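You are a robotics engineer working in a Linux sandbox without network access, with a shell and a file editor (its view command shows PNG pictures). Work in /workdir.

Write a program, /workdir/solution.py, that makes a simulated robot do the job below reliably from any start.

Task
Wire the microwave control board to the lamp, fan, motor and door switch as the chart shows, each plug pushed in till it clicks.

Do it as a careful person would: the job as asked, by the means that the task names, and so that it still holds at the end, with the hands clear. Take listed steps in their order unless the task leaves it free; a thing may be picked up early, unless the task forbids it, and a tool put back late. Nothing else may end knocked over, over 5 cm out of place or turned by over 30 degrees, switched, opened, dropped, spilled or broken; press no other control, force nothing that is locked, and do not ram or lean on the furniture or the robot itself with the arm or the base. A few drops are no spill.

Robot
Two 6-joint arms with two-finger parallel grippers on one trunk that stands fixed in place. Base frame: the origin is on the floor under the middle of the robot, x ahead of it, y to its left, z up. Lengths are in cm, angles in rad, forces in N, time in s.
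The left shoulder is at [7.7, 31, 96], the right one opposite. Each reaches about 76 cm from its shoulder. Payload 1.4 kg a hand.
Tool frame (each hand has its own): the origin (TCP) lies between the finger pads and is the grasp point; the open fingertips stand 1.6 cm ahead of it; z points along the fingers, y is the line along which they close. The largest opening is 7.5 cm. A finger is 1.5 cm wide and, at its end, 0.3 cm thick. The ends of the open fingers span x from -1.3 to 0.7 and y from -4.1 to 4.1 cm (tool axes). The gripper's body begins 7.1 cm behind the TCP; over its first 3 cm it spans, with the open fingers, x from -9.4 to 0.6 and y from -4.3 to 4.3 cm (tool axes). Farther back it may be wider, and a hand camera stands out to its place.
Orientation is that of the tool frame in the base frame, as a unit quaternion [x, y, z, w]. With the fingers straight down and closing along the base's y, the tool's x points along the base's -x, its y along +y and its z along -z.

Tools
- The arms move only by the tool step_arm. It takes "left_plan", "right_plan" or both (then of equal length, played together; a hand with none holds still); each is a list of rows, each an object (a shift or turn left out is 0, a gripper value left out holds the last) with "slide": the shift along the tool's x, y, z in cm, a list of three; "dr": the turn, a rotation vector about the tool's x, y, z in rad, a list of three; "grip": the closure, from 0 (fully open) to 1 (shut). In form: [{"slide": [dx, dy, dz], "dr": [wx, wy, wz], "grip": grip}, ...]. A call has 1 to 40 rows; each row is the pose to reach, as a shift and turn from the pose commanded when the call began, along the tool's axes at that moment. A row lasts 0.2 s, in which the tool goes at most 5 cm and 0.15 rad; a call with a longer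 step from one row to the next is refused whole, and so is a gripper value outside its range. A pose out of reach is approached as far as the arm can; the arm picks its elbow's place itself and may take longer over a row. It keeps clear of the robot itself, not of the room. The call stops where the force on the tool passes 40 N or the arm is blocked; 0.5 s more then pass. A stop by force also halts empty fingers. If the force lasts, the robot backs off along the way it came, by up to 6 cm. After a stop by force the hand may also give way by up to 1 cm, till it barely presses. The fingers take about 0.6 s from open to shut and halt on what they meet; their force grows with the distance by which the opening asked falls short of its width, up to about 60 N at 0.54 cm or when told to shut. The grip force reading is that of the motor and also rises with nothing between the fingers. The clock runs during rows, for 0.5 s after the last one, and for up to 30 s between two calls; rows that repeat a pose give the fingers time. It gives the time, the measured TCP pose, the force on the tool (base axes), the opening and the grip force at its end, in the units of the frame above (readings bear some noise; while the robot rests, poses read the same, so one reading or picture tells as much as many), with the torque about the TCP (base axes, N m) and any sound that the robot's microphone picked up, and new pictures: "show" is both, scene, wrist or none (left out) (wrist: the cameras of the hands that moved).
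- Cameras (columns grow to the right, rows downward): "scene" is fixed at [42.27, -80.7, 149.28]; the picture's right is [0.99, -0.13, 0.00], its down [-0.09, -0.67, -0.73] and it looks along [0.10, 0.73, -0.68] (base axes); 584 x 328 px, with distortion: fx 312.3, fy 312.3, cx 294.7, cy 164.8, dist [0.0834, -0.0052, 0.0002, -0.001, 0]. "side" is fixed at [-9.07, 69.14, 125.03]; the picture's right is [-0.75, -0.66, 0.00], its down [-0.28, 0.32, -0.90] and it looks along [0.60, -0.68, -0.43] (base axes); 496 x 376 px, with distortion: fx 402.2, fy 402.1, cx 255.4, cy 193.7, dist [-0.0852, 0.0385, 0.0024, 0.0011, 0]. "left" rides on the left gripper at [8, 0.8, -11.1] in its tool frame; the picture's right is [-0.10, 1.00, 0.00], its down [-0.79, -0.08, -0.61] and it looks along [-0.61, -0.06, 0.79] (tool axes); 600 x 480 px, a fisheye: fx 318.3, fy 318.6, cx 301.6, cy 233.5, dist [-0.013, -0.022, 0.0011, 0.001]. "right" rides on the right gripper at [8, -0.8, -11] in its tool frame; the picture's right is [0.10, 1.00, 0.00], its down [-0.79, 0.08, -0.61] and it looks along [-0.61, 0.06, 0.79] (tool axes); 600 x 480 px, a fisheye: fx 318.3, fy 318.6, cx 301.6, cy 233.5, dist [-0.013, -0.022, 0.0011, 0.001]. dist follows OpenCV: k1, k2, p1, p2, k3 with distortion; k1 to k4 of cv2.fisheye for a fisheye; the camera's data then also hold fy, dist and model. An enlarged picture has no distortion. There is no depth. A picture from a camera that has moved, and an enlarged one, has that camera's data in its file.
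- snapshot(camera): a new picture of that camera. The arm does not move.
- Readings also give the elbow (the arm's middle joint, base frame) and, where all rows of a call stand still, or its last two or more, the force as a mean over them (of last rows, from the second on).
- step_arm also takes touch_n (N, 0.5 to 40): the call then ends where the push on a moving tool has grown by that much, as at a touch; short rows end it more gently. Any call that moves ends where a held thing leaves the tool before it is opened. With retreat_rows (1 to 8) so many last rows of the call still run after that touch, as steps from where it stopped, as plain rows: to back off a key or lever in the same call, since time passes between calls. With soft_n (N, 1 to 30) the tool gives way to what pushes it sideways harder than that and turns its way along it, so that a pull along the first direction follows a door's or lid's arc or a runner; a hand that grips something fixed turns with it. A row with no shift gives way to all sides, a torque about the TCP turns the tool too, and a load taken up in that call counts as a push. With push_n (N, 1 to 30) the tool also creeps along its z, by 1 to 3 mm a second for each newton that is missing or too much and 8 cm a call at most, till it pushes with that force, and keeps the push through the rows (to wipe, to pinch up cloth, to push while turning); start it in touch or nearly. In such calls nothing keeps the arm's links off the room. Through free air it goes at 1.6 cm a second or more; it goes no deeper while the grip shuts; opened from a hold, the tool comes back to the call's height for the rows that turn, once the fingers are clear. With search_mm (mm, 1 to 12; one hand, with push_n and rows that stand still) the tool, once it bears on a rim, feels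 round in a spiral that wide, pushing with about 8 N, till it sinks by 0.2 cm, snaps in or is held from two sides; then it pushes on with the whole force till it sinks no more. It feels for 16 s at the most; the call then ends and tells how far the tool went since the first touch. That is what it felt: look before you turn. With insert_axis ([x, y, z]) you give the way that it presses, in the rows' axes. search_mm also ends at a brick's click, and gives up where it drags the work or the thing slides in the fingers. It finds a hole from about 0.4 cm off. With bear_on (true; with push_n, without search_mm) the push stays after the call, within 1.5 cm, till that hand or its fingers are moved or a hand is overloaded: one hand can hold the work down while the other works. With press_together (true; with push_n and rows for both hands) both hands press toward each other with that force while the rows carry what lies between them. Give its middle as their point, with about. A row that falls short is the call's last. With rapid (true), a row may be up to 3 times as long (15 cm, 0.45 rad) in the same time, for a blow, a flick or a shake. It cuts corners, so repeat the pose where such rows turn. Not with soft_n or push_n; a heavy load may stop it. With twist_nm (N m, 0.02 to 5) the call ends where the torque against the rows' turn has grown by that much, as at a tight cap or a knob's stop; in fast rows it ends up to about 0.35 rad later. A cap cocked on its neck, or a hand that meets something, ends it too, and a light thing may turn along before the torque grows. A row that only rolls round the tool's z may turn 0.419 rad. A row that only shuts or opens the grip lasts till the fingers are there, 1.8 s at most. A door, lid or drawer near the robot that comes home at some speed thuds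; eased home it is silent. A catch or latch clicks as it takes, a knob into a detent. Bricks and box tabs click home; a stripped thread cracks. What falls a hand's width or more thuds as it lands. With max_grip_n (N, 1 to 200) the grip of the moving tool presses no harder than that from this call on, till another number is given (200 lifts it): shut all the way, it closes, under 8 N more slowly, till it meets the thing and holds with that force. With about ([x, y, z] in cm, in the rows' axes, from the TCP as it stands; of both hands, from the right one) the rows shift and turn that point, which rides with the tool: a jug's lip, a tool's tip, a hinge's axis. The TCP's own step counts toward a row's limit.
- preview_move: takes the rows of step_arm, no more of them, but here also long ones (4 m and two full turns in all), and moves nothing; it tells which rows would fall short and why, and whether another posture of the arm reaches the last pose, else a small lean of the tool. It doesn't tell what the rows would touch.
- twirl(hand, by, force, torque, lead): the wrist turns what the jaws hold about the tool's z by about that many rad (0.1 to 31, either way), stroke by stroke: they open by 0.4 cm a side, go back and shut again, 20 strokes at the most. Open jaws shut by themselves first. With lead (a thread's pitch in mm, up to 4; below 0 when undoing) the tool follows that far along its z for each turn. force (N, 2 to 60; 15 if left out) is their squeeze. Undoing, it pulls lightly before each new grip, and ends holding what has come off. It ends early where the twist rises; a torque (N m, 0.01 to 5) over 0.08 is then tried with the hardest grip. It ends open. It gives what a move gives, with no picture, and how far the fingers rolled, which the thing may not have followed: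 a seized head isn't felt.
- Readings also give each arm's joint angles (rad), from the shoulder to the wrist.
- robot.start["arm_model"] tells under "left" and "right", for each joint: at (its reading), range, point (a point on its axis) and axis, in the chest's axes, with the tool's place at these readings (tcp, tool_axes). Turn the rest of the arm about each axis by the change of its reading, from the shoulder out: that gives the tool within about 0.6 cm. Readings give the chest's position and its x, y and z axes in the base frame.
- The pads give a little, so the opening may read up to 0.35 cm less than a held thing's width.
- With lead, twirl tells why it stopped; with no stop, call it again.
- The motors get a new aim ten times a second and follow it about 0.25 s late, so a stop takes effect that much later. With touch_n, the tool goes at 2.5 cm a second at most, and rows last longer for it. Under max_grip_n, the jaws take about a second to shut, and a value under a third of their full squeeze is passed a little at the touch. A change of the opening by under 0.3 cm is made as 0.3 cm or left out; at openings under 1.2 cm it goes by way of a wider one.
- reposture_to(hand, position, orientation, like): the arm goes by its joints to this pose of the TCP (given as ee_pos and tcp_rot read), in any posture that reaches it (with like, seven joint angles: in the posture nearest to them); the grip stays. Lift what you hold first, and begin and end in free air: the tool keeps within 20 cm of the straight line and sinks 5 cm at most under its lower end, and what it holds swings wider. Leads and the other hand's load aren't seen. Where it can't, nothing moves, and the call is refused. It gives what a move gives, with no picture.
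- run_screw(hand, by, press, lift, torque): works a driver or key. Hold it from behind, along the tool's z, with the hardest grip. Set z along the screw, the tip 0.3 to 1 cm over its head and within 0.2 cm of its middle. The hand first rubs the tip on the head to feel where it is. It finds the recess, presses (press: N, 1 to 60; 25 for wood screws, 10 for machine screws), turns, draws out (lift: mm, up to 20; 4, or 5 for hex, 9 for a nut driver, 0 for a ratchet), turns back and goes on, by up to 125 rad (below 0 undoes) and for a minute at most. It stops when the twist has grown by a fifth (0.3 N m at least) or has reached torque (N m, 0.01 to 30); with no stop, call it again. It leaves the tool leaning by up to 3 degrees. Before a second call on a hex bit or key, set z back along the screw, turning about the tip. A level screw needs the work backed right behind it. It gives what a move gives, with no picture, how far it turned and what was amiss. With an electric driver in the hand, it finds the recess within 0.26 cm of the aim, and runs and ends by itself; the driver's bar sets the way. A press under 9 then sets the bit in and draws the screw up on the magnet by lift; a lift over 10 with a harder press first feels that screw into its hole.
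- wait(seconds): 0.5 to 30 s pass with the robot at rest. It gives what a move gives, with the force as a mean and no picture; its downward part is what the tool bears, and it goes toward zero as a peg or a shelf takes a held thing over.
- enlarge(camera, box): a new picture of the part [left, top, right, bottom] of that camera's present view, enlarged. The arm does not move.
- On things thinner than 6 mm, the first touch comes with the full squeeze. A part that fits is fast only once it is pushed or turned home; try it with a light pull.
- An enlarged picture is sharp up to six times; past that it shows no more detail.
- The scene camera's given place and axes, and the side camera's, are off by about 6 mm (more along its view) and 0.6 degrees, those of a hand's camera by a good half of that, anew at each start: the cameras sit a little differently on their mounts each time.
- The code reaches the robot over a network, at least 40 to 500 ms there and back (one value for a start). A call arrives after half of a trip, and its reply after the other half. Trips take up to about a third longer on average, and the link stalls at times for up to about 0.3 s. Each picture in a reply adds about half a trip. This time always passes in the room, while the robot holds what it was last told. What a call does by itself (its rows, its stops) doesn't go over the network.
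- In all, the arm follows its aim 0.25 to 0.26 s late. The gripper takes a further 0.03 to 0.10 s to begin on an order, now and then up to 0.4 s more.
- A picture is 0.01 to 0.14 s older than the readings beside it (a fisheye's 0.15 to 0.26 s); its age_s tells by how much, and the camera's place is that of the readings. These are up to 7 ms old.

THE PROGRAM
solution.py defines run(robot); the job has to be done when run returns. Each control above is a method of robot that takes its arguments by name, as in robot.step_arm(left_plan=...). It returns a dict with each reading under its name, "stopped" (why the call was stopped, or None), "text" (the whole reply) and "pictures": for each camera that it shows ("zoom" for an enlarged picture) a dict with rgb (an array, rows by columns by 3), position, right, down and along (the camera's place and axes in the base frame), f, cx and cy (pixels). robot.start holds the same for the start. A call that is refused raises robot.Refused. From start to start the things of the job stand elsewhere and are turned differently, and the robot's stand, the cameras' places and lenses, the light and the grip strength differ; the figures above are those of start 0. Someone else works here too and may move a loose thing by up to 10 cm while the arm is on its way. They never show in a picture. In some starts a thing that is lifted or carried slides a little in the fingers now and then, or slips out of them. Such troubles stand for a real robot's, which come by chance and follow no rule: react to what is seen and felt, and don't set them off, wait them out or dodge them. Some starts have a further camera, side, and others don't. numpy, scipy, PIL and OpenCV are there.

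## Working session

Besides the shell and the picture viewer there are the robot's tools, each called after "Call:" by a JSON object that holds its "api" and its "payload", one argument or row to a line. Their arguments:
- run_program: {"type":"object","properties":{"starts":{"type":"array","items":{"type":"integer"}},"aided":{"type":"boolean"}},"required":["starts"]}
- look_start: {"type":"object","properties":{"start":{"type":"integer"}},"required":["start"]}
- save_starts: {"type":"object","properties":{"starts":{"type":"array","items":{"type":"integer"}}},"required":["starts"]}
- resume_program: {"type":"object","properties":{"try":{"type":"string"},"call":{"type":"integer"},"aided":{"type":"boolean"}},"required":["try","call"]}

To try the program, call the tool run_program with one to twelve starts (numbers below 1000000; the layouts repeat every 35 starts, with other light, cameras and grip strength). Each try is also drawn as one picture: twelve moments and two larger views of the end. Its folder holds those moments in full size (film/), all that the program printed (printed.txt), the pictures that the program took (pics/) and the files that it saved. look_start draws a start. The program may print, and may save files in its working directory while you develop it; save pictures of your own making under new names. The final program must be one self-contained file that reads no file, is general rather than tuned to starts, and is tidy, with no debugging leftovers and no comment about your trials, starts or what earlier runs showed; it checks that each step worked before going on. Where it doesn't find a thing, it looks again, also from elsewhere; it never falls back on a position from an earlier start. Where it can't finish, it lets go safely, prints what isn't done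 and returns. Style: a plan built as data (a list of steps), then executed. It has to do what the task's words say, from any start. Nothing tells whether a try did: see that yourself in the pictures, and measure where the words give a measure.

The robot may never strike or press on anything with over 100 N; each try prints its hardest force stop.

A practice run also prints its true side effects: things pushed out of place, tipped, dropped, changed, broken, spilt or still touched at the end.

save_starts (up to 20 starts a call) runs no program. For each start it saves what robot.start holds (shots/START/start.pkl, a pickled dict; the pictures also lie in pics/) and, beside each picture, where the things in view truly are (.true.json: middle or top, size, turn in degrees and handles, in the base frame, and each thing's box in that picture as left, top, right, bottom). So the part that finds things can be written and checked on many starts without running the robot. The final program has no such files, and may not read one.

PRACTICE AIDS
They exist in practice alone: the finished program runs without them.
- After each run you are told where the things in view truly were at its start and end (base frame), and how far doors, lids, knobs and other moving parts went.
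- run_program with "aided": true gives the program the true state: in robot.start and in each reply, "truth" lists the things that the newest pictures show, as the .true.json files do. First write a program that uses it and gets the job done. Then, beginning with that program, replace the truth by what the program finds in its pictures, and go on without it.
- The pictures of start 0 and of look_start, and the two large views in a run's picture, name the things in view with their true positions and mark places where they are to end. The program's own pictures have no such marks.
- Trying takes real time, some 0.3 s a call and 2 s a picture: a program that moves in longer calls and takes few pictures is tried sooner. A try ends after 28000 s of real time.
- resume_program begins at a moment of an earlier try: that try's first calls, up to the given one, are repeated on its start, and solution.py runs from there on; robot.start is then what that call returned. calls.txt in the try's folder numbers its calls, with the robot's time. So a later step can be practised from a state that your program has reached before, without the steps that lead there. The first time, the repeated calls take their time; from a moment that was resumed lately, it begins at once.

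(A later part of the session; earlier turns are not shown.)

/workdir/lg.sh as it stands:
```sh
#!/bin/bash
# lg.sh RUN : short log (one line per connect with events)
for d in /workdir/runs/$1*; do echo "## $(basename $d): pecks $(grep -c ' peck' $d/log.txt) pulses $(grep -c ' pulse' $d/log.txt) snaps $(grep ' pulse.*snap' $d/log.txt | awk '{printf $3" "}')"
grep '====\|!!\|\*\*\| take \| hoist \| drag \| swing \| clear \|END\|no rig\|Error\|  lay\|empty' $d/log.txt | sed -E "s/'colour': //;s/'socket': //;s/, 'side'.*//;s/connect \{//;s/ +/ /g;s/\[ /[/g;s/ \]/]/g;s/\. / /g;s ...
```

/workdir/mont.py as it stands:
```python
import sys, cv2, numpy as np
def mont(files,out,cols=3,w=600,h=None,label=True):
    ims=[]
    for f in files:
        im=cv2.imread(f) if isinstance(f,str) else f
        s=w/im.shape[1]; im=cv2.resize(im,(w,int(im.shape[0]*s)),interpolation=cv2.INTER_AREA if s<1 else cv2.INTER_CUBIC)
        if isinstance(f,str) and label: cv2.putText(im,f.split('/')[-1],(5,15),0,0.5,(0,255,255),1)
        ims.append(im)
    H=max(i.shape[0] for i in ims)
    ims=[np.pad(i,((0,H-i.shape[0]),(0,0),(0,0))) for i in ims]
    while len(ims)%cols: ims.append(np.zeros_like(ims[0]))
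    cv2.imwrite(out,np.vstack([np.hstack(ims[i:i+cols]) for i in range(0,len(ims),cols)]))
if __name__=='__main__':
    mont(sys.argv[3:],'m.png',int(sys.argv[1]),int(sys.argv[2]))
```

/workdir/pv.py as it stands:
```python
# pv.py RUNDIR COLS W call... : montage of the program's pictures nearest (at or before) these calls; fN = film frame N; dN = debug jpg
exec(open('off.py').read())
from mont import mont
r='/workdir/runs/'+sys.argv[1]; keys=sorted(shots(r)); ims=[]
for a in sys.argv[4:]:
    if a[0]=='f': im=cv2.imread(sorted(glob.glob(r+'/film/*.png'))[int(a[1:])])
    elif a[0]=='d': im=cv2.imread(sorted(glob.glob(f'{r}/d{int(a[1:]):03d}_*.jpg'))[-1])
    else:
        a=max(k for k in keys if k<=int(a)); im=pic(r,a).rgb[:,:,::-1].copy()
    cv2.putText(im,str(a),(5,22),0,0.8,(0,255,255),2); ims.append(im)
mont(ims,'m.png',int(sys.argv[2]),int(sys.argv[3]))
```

```bash
cd /workdir && grep -n -E "rig \[|swing|haul|hoist|found|take|socket|harness:|not done|pulse|\*\*" runs/035_start119/log.txt | cut -c1-150 | awk 'NR>=80' | head -120
```

```text
143: 300   socket 6 0.82 -0.01 painted 1.0 merit 0.8 0.84 TRUE [0.76 0.02 0.24]
144: 300 ==== connect {'colour': 'red', 'socket': 2, 'side': 'right'} 519 cpu 16 18:22:25
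145: 302   rig [56.42  1.61  4.7 ] 0.7 0.7 [-2.23 -1.29] 0.77
147: 303  take insert right [ 48.29 -41.2  -61.2 ] [-1. -1.] 0.52
153: 322   rig [55.55  2.19  4.5 ] 0.81 0.81 [-3.   0.1] -0.71
155: 328   rig [55.74  2.18  4.2 ] 0.84 0.84 [-2.8   0.88] -0.73
157: 335   rig [55.67  2.09  4.2 ] 0.86 0.86 [-2.67  0.47] -0.7
163: 354   pulse 25 [ 0.2 -0.3  0.1]  [ 1.27  0.26  0.13  1.8  -1.6  -1.1 ]
165: 356   pulse 28 [-0.4 -0.4  1.1]  [ 1.08  0.13  0.2   0.7  -0.8   0.2 ]
167: 358   pulse 31 [-0.5 -0.7  1.1]  [ 3.59  0.19 -0.7   2.9  -4.6  -1.  ]
169: 360 !! red harness: the rig is out of sight
171: 376   rig [59.4   2.59 -2.1 ] 0.22 0.64 [ 2.09 -2.02] 0.41
172: 377   socket 2 empty 0.0 TRUE [-8.27 -0.51 -2.56]
173: 379   rig [59.36  2.71 -1.9 ] 0.64 0.64 [ 2.24 -1.87] 0.17
175: 380  take insert left [44.22  8.58 46.3 ] [-34.   1.] 0.44
183: 413   rig [59.6   2.72 -2.4 ] 0.78 0.78 [ 2.52 -2.69] 0.46
185: 416   rig [59.54  2.67 -2.5 ] 0.83 0.83 [ 2.53 -2.5 ] 0.49
187: 419   rig [59.56  2.66 -2.4 ] 0.84 0.84 [ 2.47 -2.6 ] 0.5
191: 424   pulse 25 [0.2 0.2 0.2]  [ 0.2   0.06  0.05 -0.1   0.2   0.2 ]
193: 426   pulse 28 [0.2 0.  0.1] heard: snap [ 0.77  0.02 -0.05 -0.4  -0.9   0.5 ]
194: 431   rig [59.52  2.43 -2.3 ] 0.69 0.69 [ 2.58 -2.4 ] 0.19
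195: 432   socket 2 0.79 0.0 painted 1.0 merit 0.83 0.73 TRUE [ 0.81 -0.03  0.04]
196: 434   rig [60.72  2.09 -2.2 ] 0.57 0.57 [ 1.78 -3.71] -0.02
198: 434 ==== connect {'colour': 'blue', 'socket': 1, 'side': 'left'} 732 cpu 27 18:26:23
199: 436   rig [60.14  1.88 -2.7 ] 0.63 0.63 [ 1.83 -3.12] 0.48
202: 438  take insert left [ 43.13  37.43 -37.  ] [0. 0.] 0.44
208: 455   rig [59.55  2.46 -2.7 ] 0.73 0.73 [ 2.31 -1.91] 0.54
210: 458   rig [59.53  2.55 -2.9 ] 0.77 0.77 [ 2.33 -1.99] 0.66
212: 462   rig [59.59  2.55 -2.6 ] 0.78 0.78 [ 2.26 -1.72] 0.56
216: 468   pulse 25 [-0.  0.  0.] heard: snap [ 0.96  0.02  0.01 -0.1  -1.5   0.3 ]
217: 473   rig [59.56  2.31 -2.5 ] 0.67 0.67 [ 2.44 -2.41] 0.33
218: 474   socket 1 0.78 -0.01 painted 1.0 merit 0.87 0.67 TRUE [ 0.83 -0.02  0.04]
219: 474 ==== connect {'colour': 'blue', 'socket': 4, 'side': 'left'} 790 cpu 29 18:27:31
220: 476   rig [60.19  2.08 -2.5 ] 0.63 0.63 [ 1.99 -2.93] 0.47
222: 477  take insert left [46.23 41.38 65.2 ] [-0. -0.] 0.52
228: 489   rig [59.53  2.61 -2.7 ] 0.79 0.79 [ 2.58 -2.16] 0.48
230: 492   rig [59.58  2.78 -2.5 ] 0.79 0.79 [ 2.72 -2.41] 0.47
232: 497   rig [59.67  2.77 -2.5 ] 0.78 0.78 [ 2.47 -2.13] 0.49
236: 504   pulse 25 [-0.2 -0.2 -0.1]  [ 0.55  0.06 -0.01 -0.6  -0.8   0.6 ]
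238: 506   pulse 28 [ 0.1  0.1 -0.4] heard: snap [ 0.85  0.04 -0.   -0.3  -0.2   0.5 ]
239: 511   rig [59.41  2.66 -2.3 ] 0.68 0.68 [ 2.66 -2.13] 0.26
240: 512   socket 4 0.79 0.01 painted 1.0 merit 0.84 0.78 TRUE [ 0.81 -0.04  0.04]
241: 514   rig [60.29  2.06 -2.3 ] 0.6 0.6 [ 1.98 -2.98] 0.28
243: 514 ==== connect {'colour': 'yellow', 'socket': 0, 'side': 'left'} 856 cpu 32 18:28:52
244: 516   rig [60.16  1.93 -2.6 ] 0.65 0.65 [ 1.94 -2.87] 0.59
247: 518  take insert left [52.19 25.32  6.3 ] [ 1. -0.] 0.44
253: 531   rig [59.5   2.14 -3.2 ] 0.77 0.77 [ 2.34 -1.9 ] 0.71
255: 534   rig [59.63  2.43 -2.9 ] 0.77 0.77 [ 2.34 -2.33] 0.66
257: 540   rig [59.62  2.32 -2.7 ] 0.77 0.77 [ 2.14 -2.42] 0.61
261: 549   pulse 25 [ 0.1 -0.1 -0.1]  [ 0.73  0.13 -0.   -0.1  -1.1   0.2 ]
263: 551   pulse 28 [0.2 0.1 0. ] heard: snap [ 0.86 -0.01  0.01 -0.1  -0.2  -0.2 ]
264: 556   rig [59.79  2.31 -2.9 ] 0.71 0.71 [ 2.14 -2.54] 0.35
265: 557   socket 0 0.81 0.0 painted 1.0 merit 0.84 0.79 TRUE [ 0.94 -0.01  0.04]
266: 557 ==== connect {'colour': 'yellow', 'socket': 3, 'side': 'left'} 917 cpu 34 18:30:10
267: 559   rig [60.38  2.07 -3.1 ] 0.66 0.66 [ 2.15 -3.28] 0.46
269: 560  take insert left [51.82 30.97  5.1 ] [ 1. -1.] 0.44
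275: 572   rig [59.68  2.7  -2.6 ] 0.72 0.72 [ 2.51 -2.48] 0.4
277: 575   rig [59.66  2.73 -2.7 ] 0.78 0.78 [ 2.59 -2.52] 0.43
279: 579   rig [59.66  2.75 -2.5 ] 0.81 0.81 [ 2.63 -2.63] 0.41
283: 587   pulse 25 [ 0.1 -0.2 -0.1] heard: snap [ 0.88  0.05  0.01 -0.6  -1.3   0.7 ]
284: 592   rig [59.64  2.55 -2.6 ] 0.68 0.68 [ 2.82 -2.61] 0.14
285: 593   socket 3 0.79 -0.0 painted 1.0 merit 0.82 0.8 TRUE [0.81 0.06 0.04]
286: 593 ==== connect {'colour': 'yellow', 'socket': 0, 'side': 'left'} 972 cpu 36 18:31:19
287: 595   rig [59.92  2.52 -2.7 ] 0.72 0.72 [ 2.4  -2.55] 0.35
288: 596   socket 0 0.82 -0.0 painted 1.0 merit 0.84 0.8 TRUE [ 0.94 -0.01  0.04]
289: 596 ==== connect {'colour': 'blue', 'socket': 1, 'side': 'left'} 976 cpu 36 18:31:22
290: 598   rig [59.82  2.4  -3.  ] 0.66 0.66 [ 2.29 -2.88] 0.37
291: 599   socket 1 0.74 -0.02 painted 1.0 merit 0.87 0.67 TRUE [ 0.93 -0.02  0.04]
292: 599 ==== connect {'colour': 'red', 'socket': 2, 'side': 'right'} 980 cpu 37 18:31:25
293: 601   rig [59.72  2.52 -2.7 ] 0.7 0.7 [ 2.51 -2.78] 0.23
294: 602   socket 2 0.79 0.0 painted 1.0 merit 0.8 0.72 TRUE [0.81 0.07 0.04]
295: 602 ==== connect {'colour': 'yellow', 'socket': 3, 'side': 'left'} 984 cpu 37 18:31:29
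296: 602 ==== connect {'colour': 'blue', 'socket': 4, 'side': 'left'} 984 cpu 37 18:31:29
297: 604   rig [59.6   2.74 -2.7 ] 0.67 0.67 [ 2.63 -2.35] 0.19
298: 605   socket 4 0.81 0.01 painted 1.0 merit 0.82 0.78 TRUE [0.81 0.06 0.04]
299: 605 ==== connect {'colour': 'green', 'socket': 5, 'side': 'right'} 987 cpu 37 18:31:32
300: 608   rig [59.51  2.22 -3.7 ] 0.58 0.58 [-1.34 -0.23] 0.16
301: 609   socket 5 0.78 -0.05 painted 1.0 merit 0.78 0.84 TRUE [ 0.71 -0.05  0.04]
302: 609 ==== connect {'colour': 'red', 'socket': 6, 'side': 'right'} 998 cpu 37 18:31:38
303: 611   rig [59.71  1.99 -3.9 ] 0.76 0.76 [-1.34 -0.52] 0.13
304: 612   socket 6 0.86 0.03 painted 1.0 merit 0.81 0.78 TRUE [0.69 0.04 0.04]
305: 612 ==== connect {'colour': 'green', 'socket': 7, 'side': 'right'} 1001 cpu 38 18:31:41
306: 614   rig [59.8   1.95 -4.  ] 0.81 0.81 [-1.23 -0.78] 0.07
307: 615   socket 7 0.83 0.03 painted 1.0 merit 0.77 0.81 TRUE [0.68 0.02 0.04]
308: 615 ==== connect {'colour': 'yellow', 'socket': 0, 'side': 'left'} 1005 cpu 38 18:31:44
309: 615 ==== connect {'colour': 'blue', 'socket': 1, 'side': 'left'} 1005 cpu 38 18:31:44
310: 615 ==== connect {'colour': 'red', 'socket': 2, 'side': 'right'} 1005 cpu 38 18:31:44
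311: 615 ==== connect {'colour': 'yellow', 'socket': 3, 'side': 'left'} 1005 cpu 38 18:31:44
312: 615 ==== connect {'colour': 'blue', 'socket': 4, 'side': 'left'} 1005 cpu 38 18:31:44
313: 615 ==== connect {'colour': 'green', 'socket': 5, 'side': 'right'} 1005 cpu 38 18:31:44
314: 615 ==== connect {'colour': 'red', 'socket': 6, 'side': 'right'} 1005 cpu 38 18:31:44
315: 615 ==== connect {'colour': 'green', 'socket': 7, 'side': 'right'} 1005 cpu 38 18:31:44
316: 615 ==== connect {'colour': 'yellow', 'socket': 0, 'side': 'left'} 1005 cpu 38 18:31:44
317: 615 ==== connect {'colour': 'blue', 'socket': 1, 'side': 'left'} 1005 cpu 38 18:31:44
318: 615 ==== connect {'colour': 'red', 'socket': 2, 'side': 'right'} 1005 cpu 38 18:31:44
319: 615 ==== connect {'colour': 'yellow', 'socket': 3, 'side': 'left'} 1005 cpu 38 18:31:44
320: 615 ==== connect {'colour': 'blue', 'socket': 4, 'side': 'left'} 1005 cpu 38 18:31:44
321: 615 ==== connect {'colour': 'green', 'socket': 5, 'side': 'right'} 1005 cpu 38 18:31:44
322: 615 ==== connect {'colour': 'red', 'socket': 6, 'side': 'right'} 1005 cpu 38 18:31:44
323: 615 ==== connect {'colour': 'green', 'socket': 7, 'side': 'right'} 1005 cpu 38 18:31:44
```

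```bash
cd /workdir && sed -n 97,119p runs/035_start119/log.txt | cut -c1-200; sed -n 144,172p runs/035_start119/log.txt | cut -c1-200; python3 pv.py 035_start119 3 520 218 232 249 274 322 359
```

```text
 197 ==== connect {'colour': 'green', 'socket': 5, 'side': 'right'} 368 cpu 11 18:19:36
 199   rig [55.72  1.53  5.9 ] 0.8 0.8 [-2.09 -1.24] 0.6
 200   spot [ 58.33 -30.05  74.66] 1.0 [ 58.32 -29.99  74.91  -2.4    0.5    8.3 ]
 200  take insert right [ 58.54 -29.95   8.3 ] [-2.  1.] 0.44
 205   down 4 [ 57.94 -29.25   8.8 ] [-1.  1.] miss [-0.47  0.56 -3.74 -0.3   0.    0.8 ] 0.91 2
 208   down 1.2 [ 57.79 -29.29   8.6 ] [-2.  1.] miss [-0.14 -0.12 -1.45 -0.3   0.1  -0.1 ] 0.99 1
 213   down 0 [ 57.86 -29.2    8.3 ] [-2.  1.] miss [ 0.13  0.02  0.1   0.1   0.1  -0.2 ] 0.99 3
 214   gripped 1.4
 216   held [ 0.15  0.03  0.11 -0.    0.1  -0.  ] 1.4 0.99/0.99
 218   rig [55.09  2.    5.8 ] 0.85 0.85 [-2.73 -0.39] -0.31
 219   nose None [ -3.99  -0.15   3.01   0.1  -12.9   -0.2 ] -3.99 0.84 0.33/0.75 held [  0.23   0.   -13.5 ] TRUE [-3.97 -0.35  3.14]
 224   rig [55.07  1.9   5.6 ] 0.87 0.87 [-2.53 -0.2 ] -0.3
 225   nose None [-1.3   0.1   0.09  0.1   0.4  -0.  ] -1.3 0.85 0.80/0.60 held [  0.23   0.   -13.5 ] TRUE [-1.33 -0.03  0.54]
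 232   rig [55.   2.   5.7] 0.88 0.88 [-2.69 -0.16] -0.29
 233   nose None [-0.46 -0.09 -0.07 -0.4   0.1   0.1 ] -0.46 0.85 0.92/0.96 held [  0.22   0.01 -13.5 ] TRUE [-0.54 -0.21  0.34]
 239  peck [0. 0.] 4 [-0.18  0.07 -0.05]
 241   nose 0 [-0.    0.16  0.01  0.9   0.5   0.1 ] 0.14 0.68 same held [  0.22   0.01 -13.5 ] TRUE [-0.    0.13  0.44]
 242   pulse 25 [-0.4 -0.2 -0. ]  [ 0.75  0.03  0.13  0.7  -1.   -0.3 ]
 243   nose 2 [ 0.38 -0.04 -0.    0.7   0.1  -0.4 ] 0.5 0.6 same held [  0.22   0.01 -13.5 ] TRUE [0.3  0.1  0.44]
 244   pulse 28 [-0.8 -0.3  0.2] heard: snap [ 0.89  0.05 -0.02  0.5  -0.3  -0.8 ]
 249   rig [55.61  2.04  4.8 ] 0.86 0.86 [-2.86 -0.22] -0.51
 250   socket 5 0.77 -0.0 painted 1.0 merit 0.8 0.84 TRUE [ 0.69 -0.04  0.34]
 252   rig [56.45  1.36  4.6 ] 0.68 0.68 [-1.8  -1.71] 0.27
 300 ==== connect {'colour': 'red', 'socket': 2, 'side': 'right'} 519 cpu 16 18:22:25
 302   rig [56.42  1.61  4.7 ] 0.7 0.7 [-2.23 -1.29] 0.77
 303   spot [ 48.09 -40.87  74.66] 0.97 [ 47.92 -41.05  75.37  -1.    -0.5  -61.2 ]
 303  take insert right [ 48.29 -41.2  -61.2 ] [-1. -1.] 0.52
 307   down 4 [ 47.66 -40.99 -61.8 ] [-1. -1.] miss [-0.16 -0.62 -3.42 -2.3  -2.9  -0.3 ] 0.98 1
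 310   down 1.2 [ 47.58 -40.77 -61.6 ] [-1. -1.] miss [ 0.04  0.01 -1.13 -1.5  -2.    0.6 ] 1.0 1
 317   down 0 [ 47.67 -40.5  -61.2 ] [-1. -1.] miss [ 0.08 -0.16  0.01 -0.1   0.5  -0.1 ] 0.98 4
 318   gripped 1.38
 320   held [ 0.08  0.03  0.05  0.    0.4  -0.  ] 1.38 0.79/0.81
 322   rig [55.55  2.19  4.5 ] 0.81 0.81 [-3.   0.1] -0.71
 323   nose None [-3.7  -0.41  2.62 -0.9   1.5   0.4 ] -3.7 0.79 0.78/0.79 held [0.07 0.06 0.4 ] TRUE [-3.77 -0.51  3.34]
 328   rig [55.74  2.18  4.2 ] 0.84 0.84 [-2.8   0.88] -0.73
 329   nose None [-1.68 -0.26 -0.12 -0.7   0.2   0.  ] -1.68 0.77 0.75/0.77 held [0.06 0.06 0.4 ] TRUE [-1.74 -0.29  0.54]
 335   rig [55.67  2.09  4.2 ] 0.86 0.86 [-2.67  0.47] -0.7
 336   nose None [-0.5   0.08  0.05  0.2   0.1  -0.1 ] -0.5 0.81 0.89/0.99 held [0.05 0.06 0.4 ] TRUE [-0.5   0.1   0.74]
 341  peck [0. 0.] 4 [-0.28  0.01 -0.01]
 343   nose 0 [-0.   -0.14  0.33 -0.1   0.6  -0.2 ] 0.02 0.9 same held [0.05 0.06 0.4 ] TRUE [-0.02 -0.14  1.04]
 351  peck [ 0.07 -0.15] 4 [-0.22  0.03 -0.35]
 353   nose 0 [-0.   -0.14  0.17 -0.4   0.5  -0.2 ] 0.04 0.9 same held [0.05 0.06 0.4 ] TRUE [-0.02 -0.14  0.84]
 354   pulse 25 [ 0.2 -0.3  0.1]  [ 1.27  0.26  0.13  1.8  -1.6  -1.1 ]
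 355   nose 2 [ 0.46  0.01  0.    1.2   0.3  -1.9 ] 0.44 0.57 same held [0.05 0.06 0.4 ] TRUE [ 0.31 -0.03  0.64]
 356   pulse 28 [-0.4 -0.4  1.1]  [ 1.08  0.13  0.2   0.7  -0.8   0.2 ]
 357   nose 2 [ 0.49  0.06 -0.    0.2   0.7   0.1 ] 0.57 0.58 same held [0.05 0.06 0.4 ] TRUE [ 0.31 -0.15  0.94]
 358   pulse 31 [-0.5 -0.7  1.1]  [ 3.59  0.19 -0.7   2.9  -4.6  -1.  ]
 360   no rig 0.2 0.37
 360 !! red harness: the rig is out of sight
 361   lay [44.   8.   4.7] 0.0
 376   rig [59.4   2.59 -2.1 ] 0.22 0.64 [ 2.09 -2.02] 0.41
 377   socket 2 empty 0.0 TRUE [-8.27 -0.51 -2.56]
```

View /workdir/m.png

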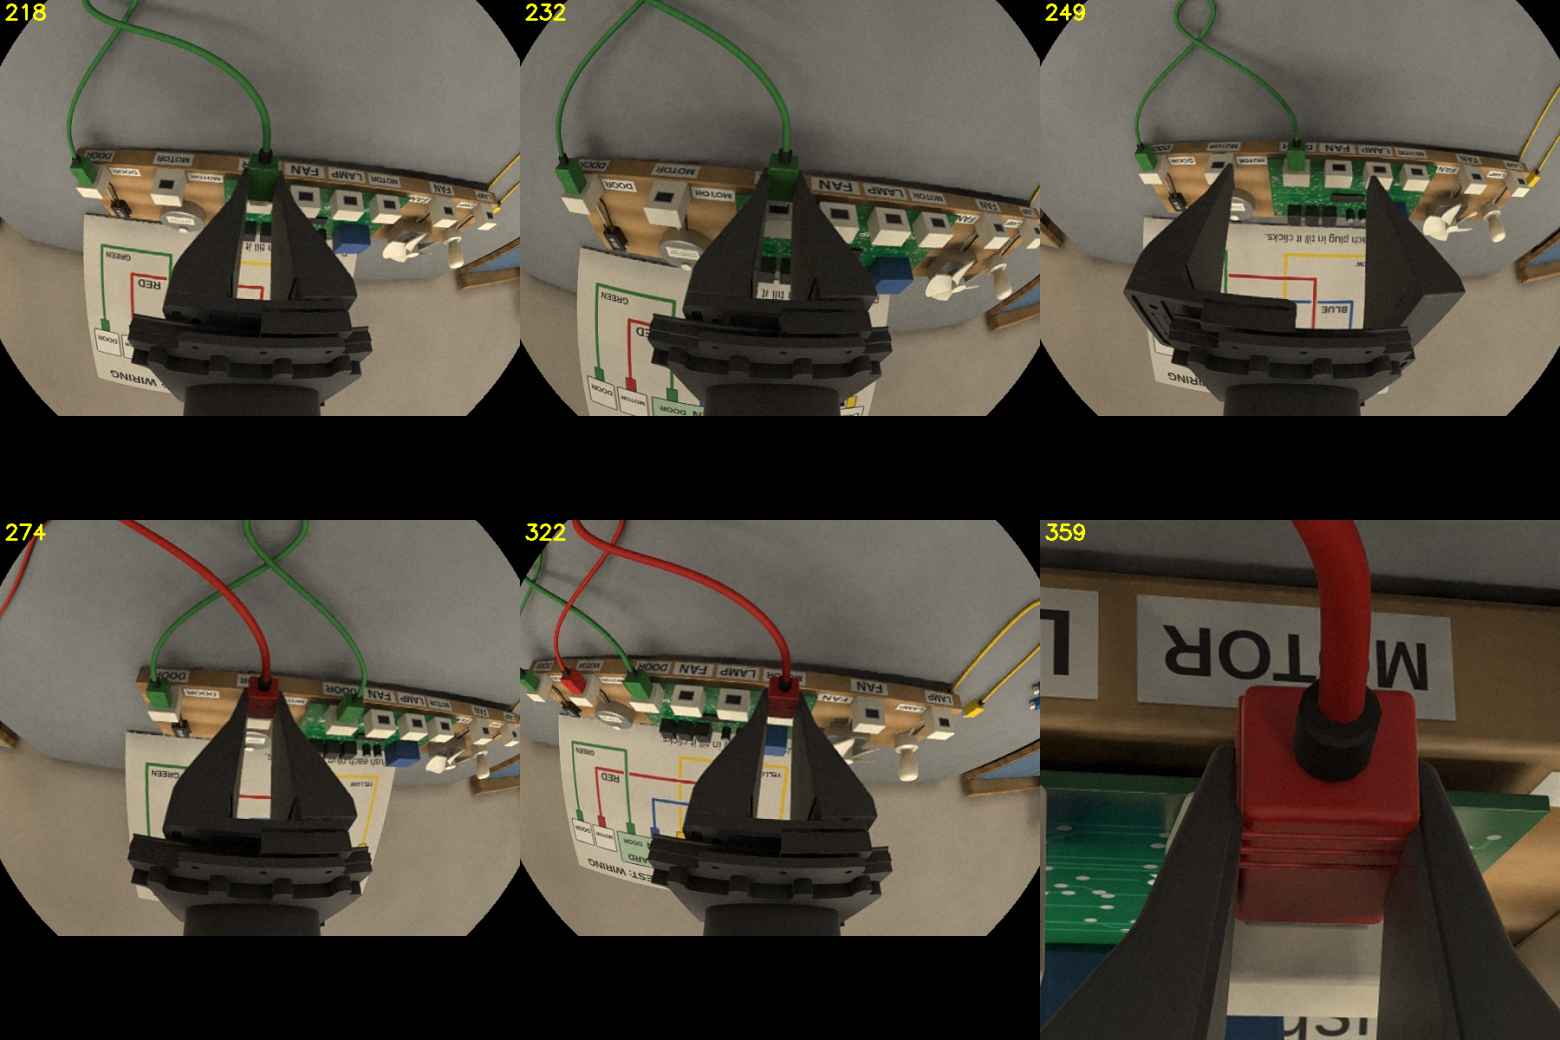

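```bash
cd /workdir && sed -n 36,54p runs/035_start119/log.txt | cut -c1-200;  python3 pv.py 035_start119 3 520 47 72 89 103 144 434
```

```text
  70   rig [48.97 -0.62 24.8 ] 0.57 0.57 [ 2.87 -2.48] 0.59
  72   rig [49.2  -1.39 25.5 ] 0.8 0.8 [ 2.05 -1.8 ] 0.67
  72   hoist yellow [ 53.12  18.22 -61.4 ] [-0.  -8.6 -0. ] 18.6 10
  72   clear [ 34.  30. -88.] plugs to [51.11 28.47] 48
  75   lead 3.5 [ 52.79  18.01 -61.4 ]
  78   lead 1.2 [ 52.77  17.99 -61.4 ]
  82   pinched -0.75 0.24 [-0.13 -0.22 -0.45] [-3.46  1.65  7.08]
  84   landed 0.24 [ 0.11 -0.25  0.19] [0.5  1.15 3.02]
  89   rig [49.17 -1.31 25.5 ] 0.81 0.81 [ 1.8  -1.79] 0.73
  89   hoist yellow [34.37 30.82 60.8 ] [-0.  -8.6 -0. ] 18.4 10
  89   clear [34.  26.  77.3] plugs to [50.8  27.74] 48
  92   lead 3.5 [34.45 30.79 60.8 ]
  94   lead 1.2 [34.45 30.79 60.8 ]
  96   pinched 0.1 0.24 [ 0.05  0.32 -0.57] [-1.96  1.46 10.27]
  98   landed 0.24 [-0.02  0.42  0.03] [0.08 1.35 5.66]
 103   rig [49.12 -1.37 25.4 ] 0.79 0.79 [ 2.05 -1.65] 0.77
 103   found {'green': ('right', 12.607153858983104), 'red': ('right', 27.644644030733218), 'yellow': ('left', 59.52102901582235), 'blue': ('left', 17.80128737926133)} True
 105   rig [48.92 -0.55 25.  ] 0.69 0.69 [ 2.23 -2.13] 0.55
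 107   rig [49.04 -0.37 25.3 ] 0.74 0.74 [ 2.11 -2.18] 0.62
```

View /workdir/m.png

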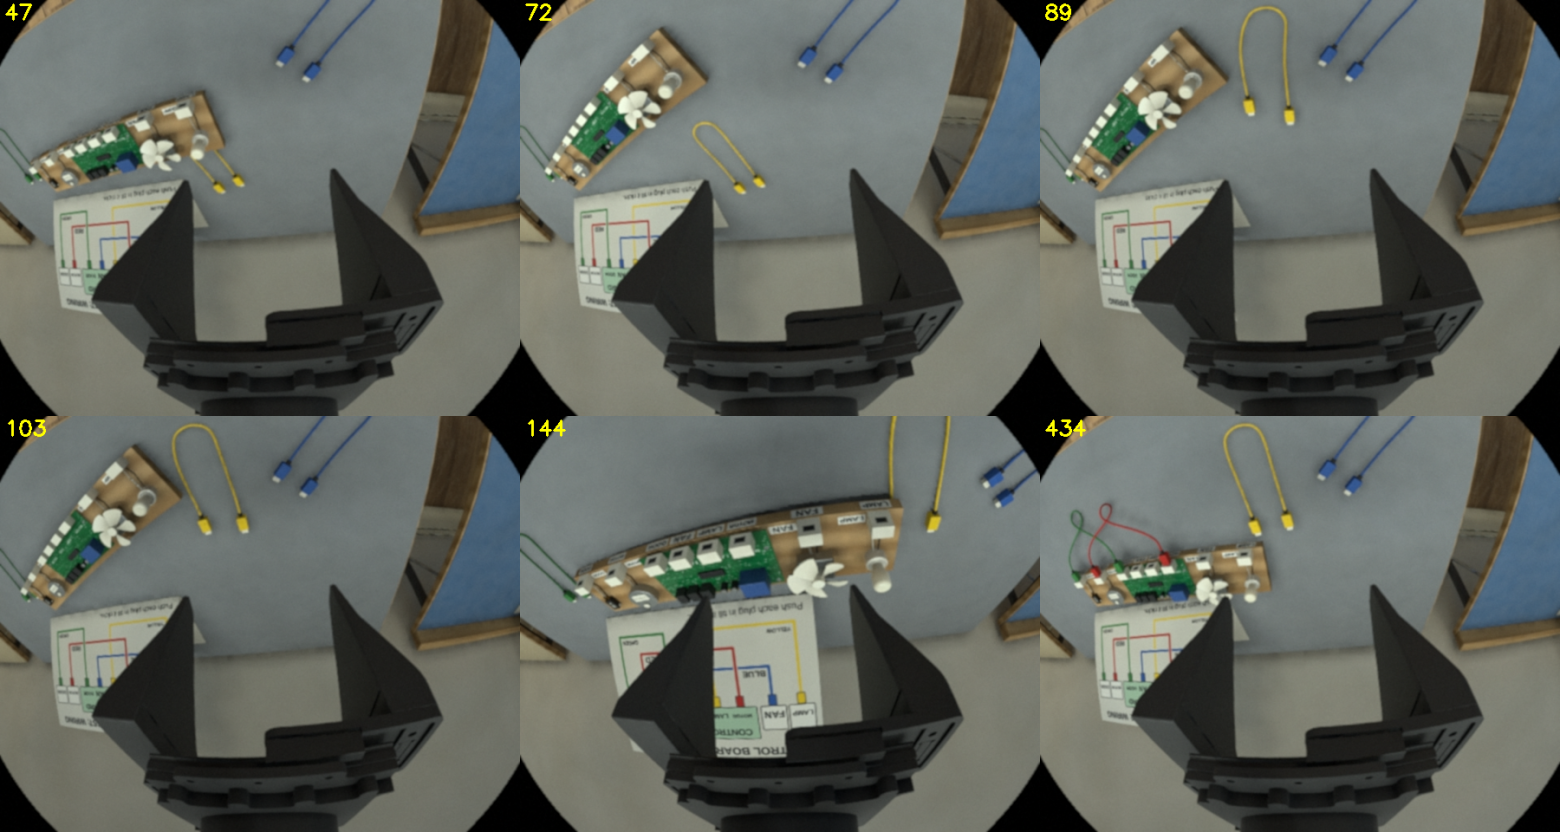

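```bash
cd /workdir && ./lg.sh 035_start130 | cut -c1-900; grep -n -E "hoist|clear|found|remote|entangled" runs/035_start130/log.txt | cut -c1-220
```

```text
## 035_start130: pecks 7 pulses 13 snaps 25 28 28 25 31 25 31 
 | 8 hoist red [53.16 -35.01 86.1] [-0 -8.6 -0] 18.8 10 | 8 clear [46 -42 98] plugs to [61.2 -33.98] 44 | 26 hoist red [46.37 -40.99 95.6] [-0 -8.6 -0] 18.5 10 | 26 clear [34 -44 88.7] plugs to [50.11 -38.03] 43 | 58 swing [9.06 26.08] 0.44 2.38 [0.31 1.05 2.95] | 76 hoist blue [52.16 21.43 -41] [-0 -8.6 -0] 18.4 10 | 76 clear [48 24 -53.4] plugs to [64.36 29.26] 76 | 93 hoist blue [48.36 24.39 -61.9] [-0 -8.6 -0] 18.3 10 | 93 clear [48 24 -60.4] plugs to [63.86 29.59] 78 | 116 swing [27.06 9.46] 0.44 2.38 [0.09 1.49 4.47]
 246 red, 2 | 249 insert right(51,-39,-62;-0,1) 0.44 | 288 hoist yellow [34.47 26.28 -62] [-0 -8.6 -0] 18.6 4 | 288 clear [34 30 -74.7] plugs to [50.31 32.57] 52 | 303 hoist yellow [34.12 30.94 74.7] [-0 -8.6 -0] 18.3 4 | 303 clear [34 50 18.9] plugs to [45.04 36.84] 38
 358 yellow, 3 | 361 insert left(48,38,9;-1,0) 0.44 | 393 hoist blue [53.97 30.1 20.9] [1.3 -8.5 17.2] 10.9 4 | 393 clear [34 44 -2.9] plugs to [49.41 36.39] 32 | 412 hoist blue [47.19 30.34 137.3] [13.5 -0 179.5] 16.3 4 | 412 clear [34 44 101.5] plugs to [49.04 35.7] 31
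 470 blue, 4 | 483 drag None(55,24,17;89,-17) None | 483 !! blue harness: the lead is out of reach | 494 drag None(55,24,17;89,-18) None | 494 !! blue harness: the lead is out of reach | 523 drag None(54,24,13;-89,5) None | 523 !! blue harness: the lead is out of reach | 554 !! blue harness: the lead is out of reach | 557 drag None(55,24,17;88,-18) None | 557 !! blue harness: the lead is out of reach | 570 drag None(54,24,15;-89,-2) None | 570 !! blue harness: the lead is out of reach | 581 drag None(55,24,17;90,-17) None | 581 !! blue harness: the lead is out of reach | 581 END 842 cpu 71 18:29:38
4:   8   entangled {'green': 0, 'red': 0} {'green': 13.130214291829464, 'red': 1.3055857550238827}
5:   8   hoist red [ 53.16 -35.01  86.1 ] [-0.  -8.6 -0. ] 18.8 10
6:   8   clear [ 46. -42.  98.] plugs to [ 61.2  -33.98] 44
12:  26   entangled {'green': 0, 'red': 0} {'green': 4.244275743158767, 'red': 1.4529825420236713}
13:  26   hoist red [ 46.37 -40.99  95.6 ] [-0.  -8.6 -0. ] 18.5 10
14:  26   clear [ 34.  -44.   88.7] plugs to [ 50.11 -38.03] 43
20:  43   found {'green': ('right', 11.429474726952563), 'red': ('right', 21.58499857860022)} False
38:  76   hoist blue [ 52.16  21.43 -41.  ] [-0.  -8.6 -0. ] 18.4 10
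39:  76   clear [ 48.   24.  -53.4] plugs to [64.36 29.26] 76
45:  93   hoist blue [ 48.36  24.39 -61.9 ] [-0.  -8.6 -0. ] 18.3 10
46:  93   clear [ 48.   24.  -60.4] plugs to [63.86 29.59] 78
52: 110   entangled {'yellow': 0, 'blue': 0} {'yellow': 10.869352763877947, 'blue': 1.575592973694678}
53: 110   found {'green': ('right', 11.429474726952563), 'red': ('right', 21.58499857860022), 'yellow': ('left', 13.727248259656086), 'blue': ('left', 72.38002206877138)} True
66: 133   remote green 15.9 False True
111: 208   remote red 30.8 False True
156: 288   remote yellow 19.3 False False
157: 288   hoist yellow [ 34.47  26.28 -62.  ] [-0.  -8.6 -0. ] 18.6 4
158: 288   clear [ 34.   30.  -74.7] plugs to [50.31 32.57] 52
164: 303   remote yellow 20.8 False False
165: 303   hoist yellow [34.12 30.94 74.7 ] [-0.  -8.6 -0. ] 18.3 4
166: 303   clear [34.  50.  18.9] plugs to [45.04 36.84] 38
217: 392   remote blue 34.6 True False
218: 393   hoist blue [53.97 30.1  20.9 ] [ 1.3 -8.5 17.2] 10.9 4
219: 393   clear [34.  44.  -2.9] plugs to [49.41 36.39] 32
225: 411   remote blue 30.8 True True
226: 412   hoist blue [ 47.19  30.34 137.3 ] [ 13.5  -0.  179.5] 16.3 4
227: 412   clear [ 34.   44.  101.5] plugs to [49.04 35.7 ] 31
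```

```bash
cd /workdir && ./lg.sh 035_start108 | cut -c1-1200; grep -n -E "hoist|clear|found|remote|entangled" runs/035_start108/log.txt | cut -c1-220
```

```text
## 035_start108: pecks 13 pulses 16 snaps 25 25 28 25 28 28 25 25 28 25 
 | 16 hoist blue [49.53 34.82 -73.3] [-0 -8.6 -0] 17.5 10 | 16 clear [34 30 -63.3] plugs to [50.88 33.2] 89 | 32 hoist yellow [43.87 44.12 38.3] [-0 -8.6 -0] 18.1 10 | 32 clear [48 52 10.9] plugs to [57.55 37.72] 52 | 49 hoist yellow [45.87 50.03 60.5] [-0 -8.6 -0] 18.7 10 | 49 clear [34 56 72.3] plugs to [47.66 45.58] 61
 151 red, 2 | 155 insert right(45,-23,-20;-0,-0) 0.52 | 210 !! green harness: the lead is out of reach
 256 green, 5 | 259 drag None(42,-16,-83;0,-1) None | 259 drag right [35.17 -9 -46.7] [-0 -8.6 -0] to [44 -28 0.8] 10.8 | 269 ** step_arm None heard: pop | 276 drag None(40,-9,1;0,7) None | 276 drag right [33.36 -10.51 33.7] [-0 -8.6 -0] to [36 0 75.4] 7.5 | 292 insert right(41,-20,3;0,2) 0.44
 387 yellow, 3 | 390 insert left(48,50,50;0,-1) 0.44 | 430 hoist blue [40.49 15.65 34.2] [-0 -8.6 -0] 17.9 4 | 430 clear [34 42 -86.3] plugs to [44.99 29.66] 79 | 440 ** step_arm None heard: pop
 446 blue, 1 | 449 lift left(47,35,3;89,0) 0.44 | 462 lay [36 30 1.4] 62.0 | 472 insert left(35,29,4;0,0) 0.44
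 570 yellow, 0 | 573 socket 0 empty 0.0 TRUE [1.44 9.21 -2.86] | 576 insert left(45,33,73;-1,-4) 0.44
 631 green, 7 | 634 socket 7 empty 0.0 TRUE [-4.61 13.21 -2.86] | 637 drag None(40,-3,-18;2,2) None | 637 drag right [34.01 -11.2 37.4] [-0 -8.6 -0] to [40 -18 -45.3] 9.8 | 646 ** step_arm None heard: pop | 653 drag None(43,-5,20;-12,31) None | 653 drag right [39.72 -13.49 26.3] [-0 -8.6 -0] to [38 -20 -73.8] 9.5 | 670 drag None(42,-5,38;27,30) None | 670 drag right [39.35 -13.16 65.8] [-0 -8.6 -0] to [42 -24 -45.1] 9.2 | 683 ** step_arm None heard: pop | 691 drag None(42,-12,-98;-3,-6) None | 691 drag right [35.32 -4.6 20.8] [-0 -8.6 -0] to [38 -26 -73.7] 12.6 | 708 drag None(43,-15,4;-42,19) None | 708 drag right [38.83 -17.53 17.1] [-0 -8.6 -0] to [44 -24 0.9] 6.0 | 725 drag None(42,-10,-7;-41,2) None | 725 drag right [35.31 -13.49 30.6] [-0 -8.6 -0] to [36 -16 -73.4] 9.8 | 744 drag None(42,-10,-1;-1,1) None | 744 drag right [37.8 -15.52 -17.3] [-0 -8.6 -0] to [38 -6 75.2] 12.0 | 762 drag None(38,-8,25;-8,2) None | 762 drag right [36.08 -16.44 81.9] [-0 -8.6 -0] to [36 -8 75.5] 10.2 | 779 drag None(38,-8,38;1,2) None | 779 drag right [35.36 -17.01 83.8] [-0 -8.6 -0] to [36 -16 -73.4] 9.9 | 796 insert right(42,-19,9;1,1) 0.44 | 808 !! green harness: the plug isnt where it was | 8
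 885 green, 5 | 888 socket 5 empty 0.0 TRUE [-5.57 -4.98 -2.86] | 892 drag None(39,-6,16;-2,-1) None | 892 drag right [33.5 -9.54 -34.5] [-0 -8.6 -0] to [36 -4 75.3] 8.0 | 895 !! green harness: the lead isnt where it was | 901 drag None(39,-7,15;-3,-1) None | 901 drag right [35.25 -9.05 66.3] [-0 -8.6 -0] to [38 -2 46.5] 5.8 | 901 END 1210 cpu 77 18:39:22
4:   7   found {'green': ('right', 19.31196573972405), 'red': ('right', 11.596483312468646)} False
8:  16   entangled {'yellow': 2, 'blue': 0} {'yellow': 3.6274260120416737, 'blue': 1.7500972351025401}
9:  16   hoist blue [ 49.53  34.82 -73.3 ] [-0.  -8.6 -0. ] 17.5 10
10:  16   clear [ 34.   30.  -63.3] plugs to [50.88 33.2 ] 89
16:  32   entangled {'yellow': 1, 'blue': 1} {'yellow': 1.3460388896840165, 'blue': 5.294661604338017}
17:  32   hoist yellow [43.87 44.12 38.3 ] [-0.  -8.6 -0. ] 18.1 10
18:  32   clear [48.  52.  10.9] plugs to [57.55 37.72] 52
24:  49   entangled {'yellow': 0, 'blue': 1} {'yellow': 1.5184688174379102, 'blue': 4.310917934689706}
25:  49   hoist yellow [45.87 50.03 60.5 ] [-0.  -8.6 -0. ] 18.7 10
26:  49   clear [34.  56.  72.3] plugs to [47.66 45.58] 61
32:  71   entangled {'yellow': 0, 'blue': 0} {'yellow': 1.1960224951843947, 'blue': 2.322339703760941}
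33:  71   found {'green': ('right', 19.31196573972405), 'red': ('right', 11.596483312468646), 'yellow': ('left', 27.60743372701867), 'blue': ('left', 68.32976835564665)} False
35:  74   remote red 20.2 False True
95: 210   remote green 6.8 False False
98: 212   remote green 6.6 False True
163: 340   remote yellow 32.3 False True
210: 429   remote blue 19.1 True False
211: 430   hoist blue [40.49 15.65 34.2 ] [-0.  -8.6 -0. ] 17.9 4
212: 430   clear [ 34.   42.  -86.3] plugs to [44.99 29.66] 79
219: 446   remote blue 22.6 False True
```

```bash
cd /workdir && python3 pv.py 035_start108 4 400 7 15 31 48 70 150 210 212 258 339 429 446 && cp m.png m1.png && python3 pv.py 035_start130 4 400 7 25 43 51 76 93 110 288 303 392 411 482
```

```text
(no output)
```

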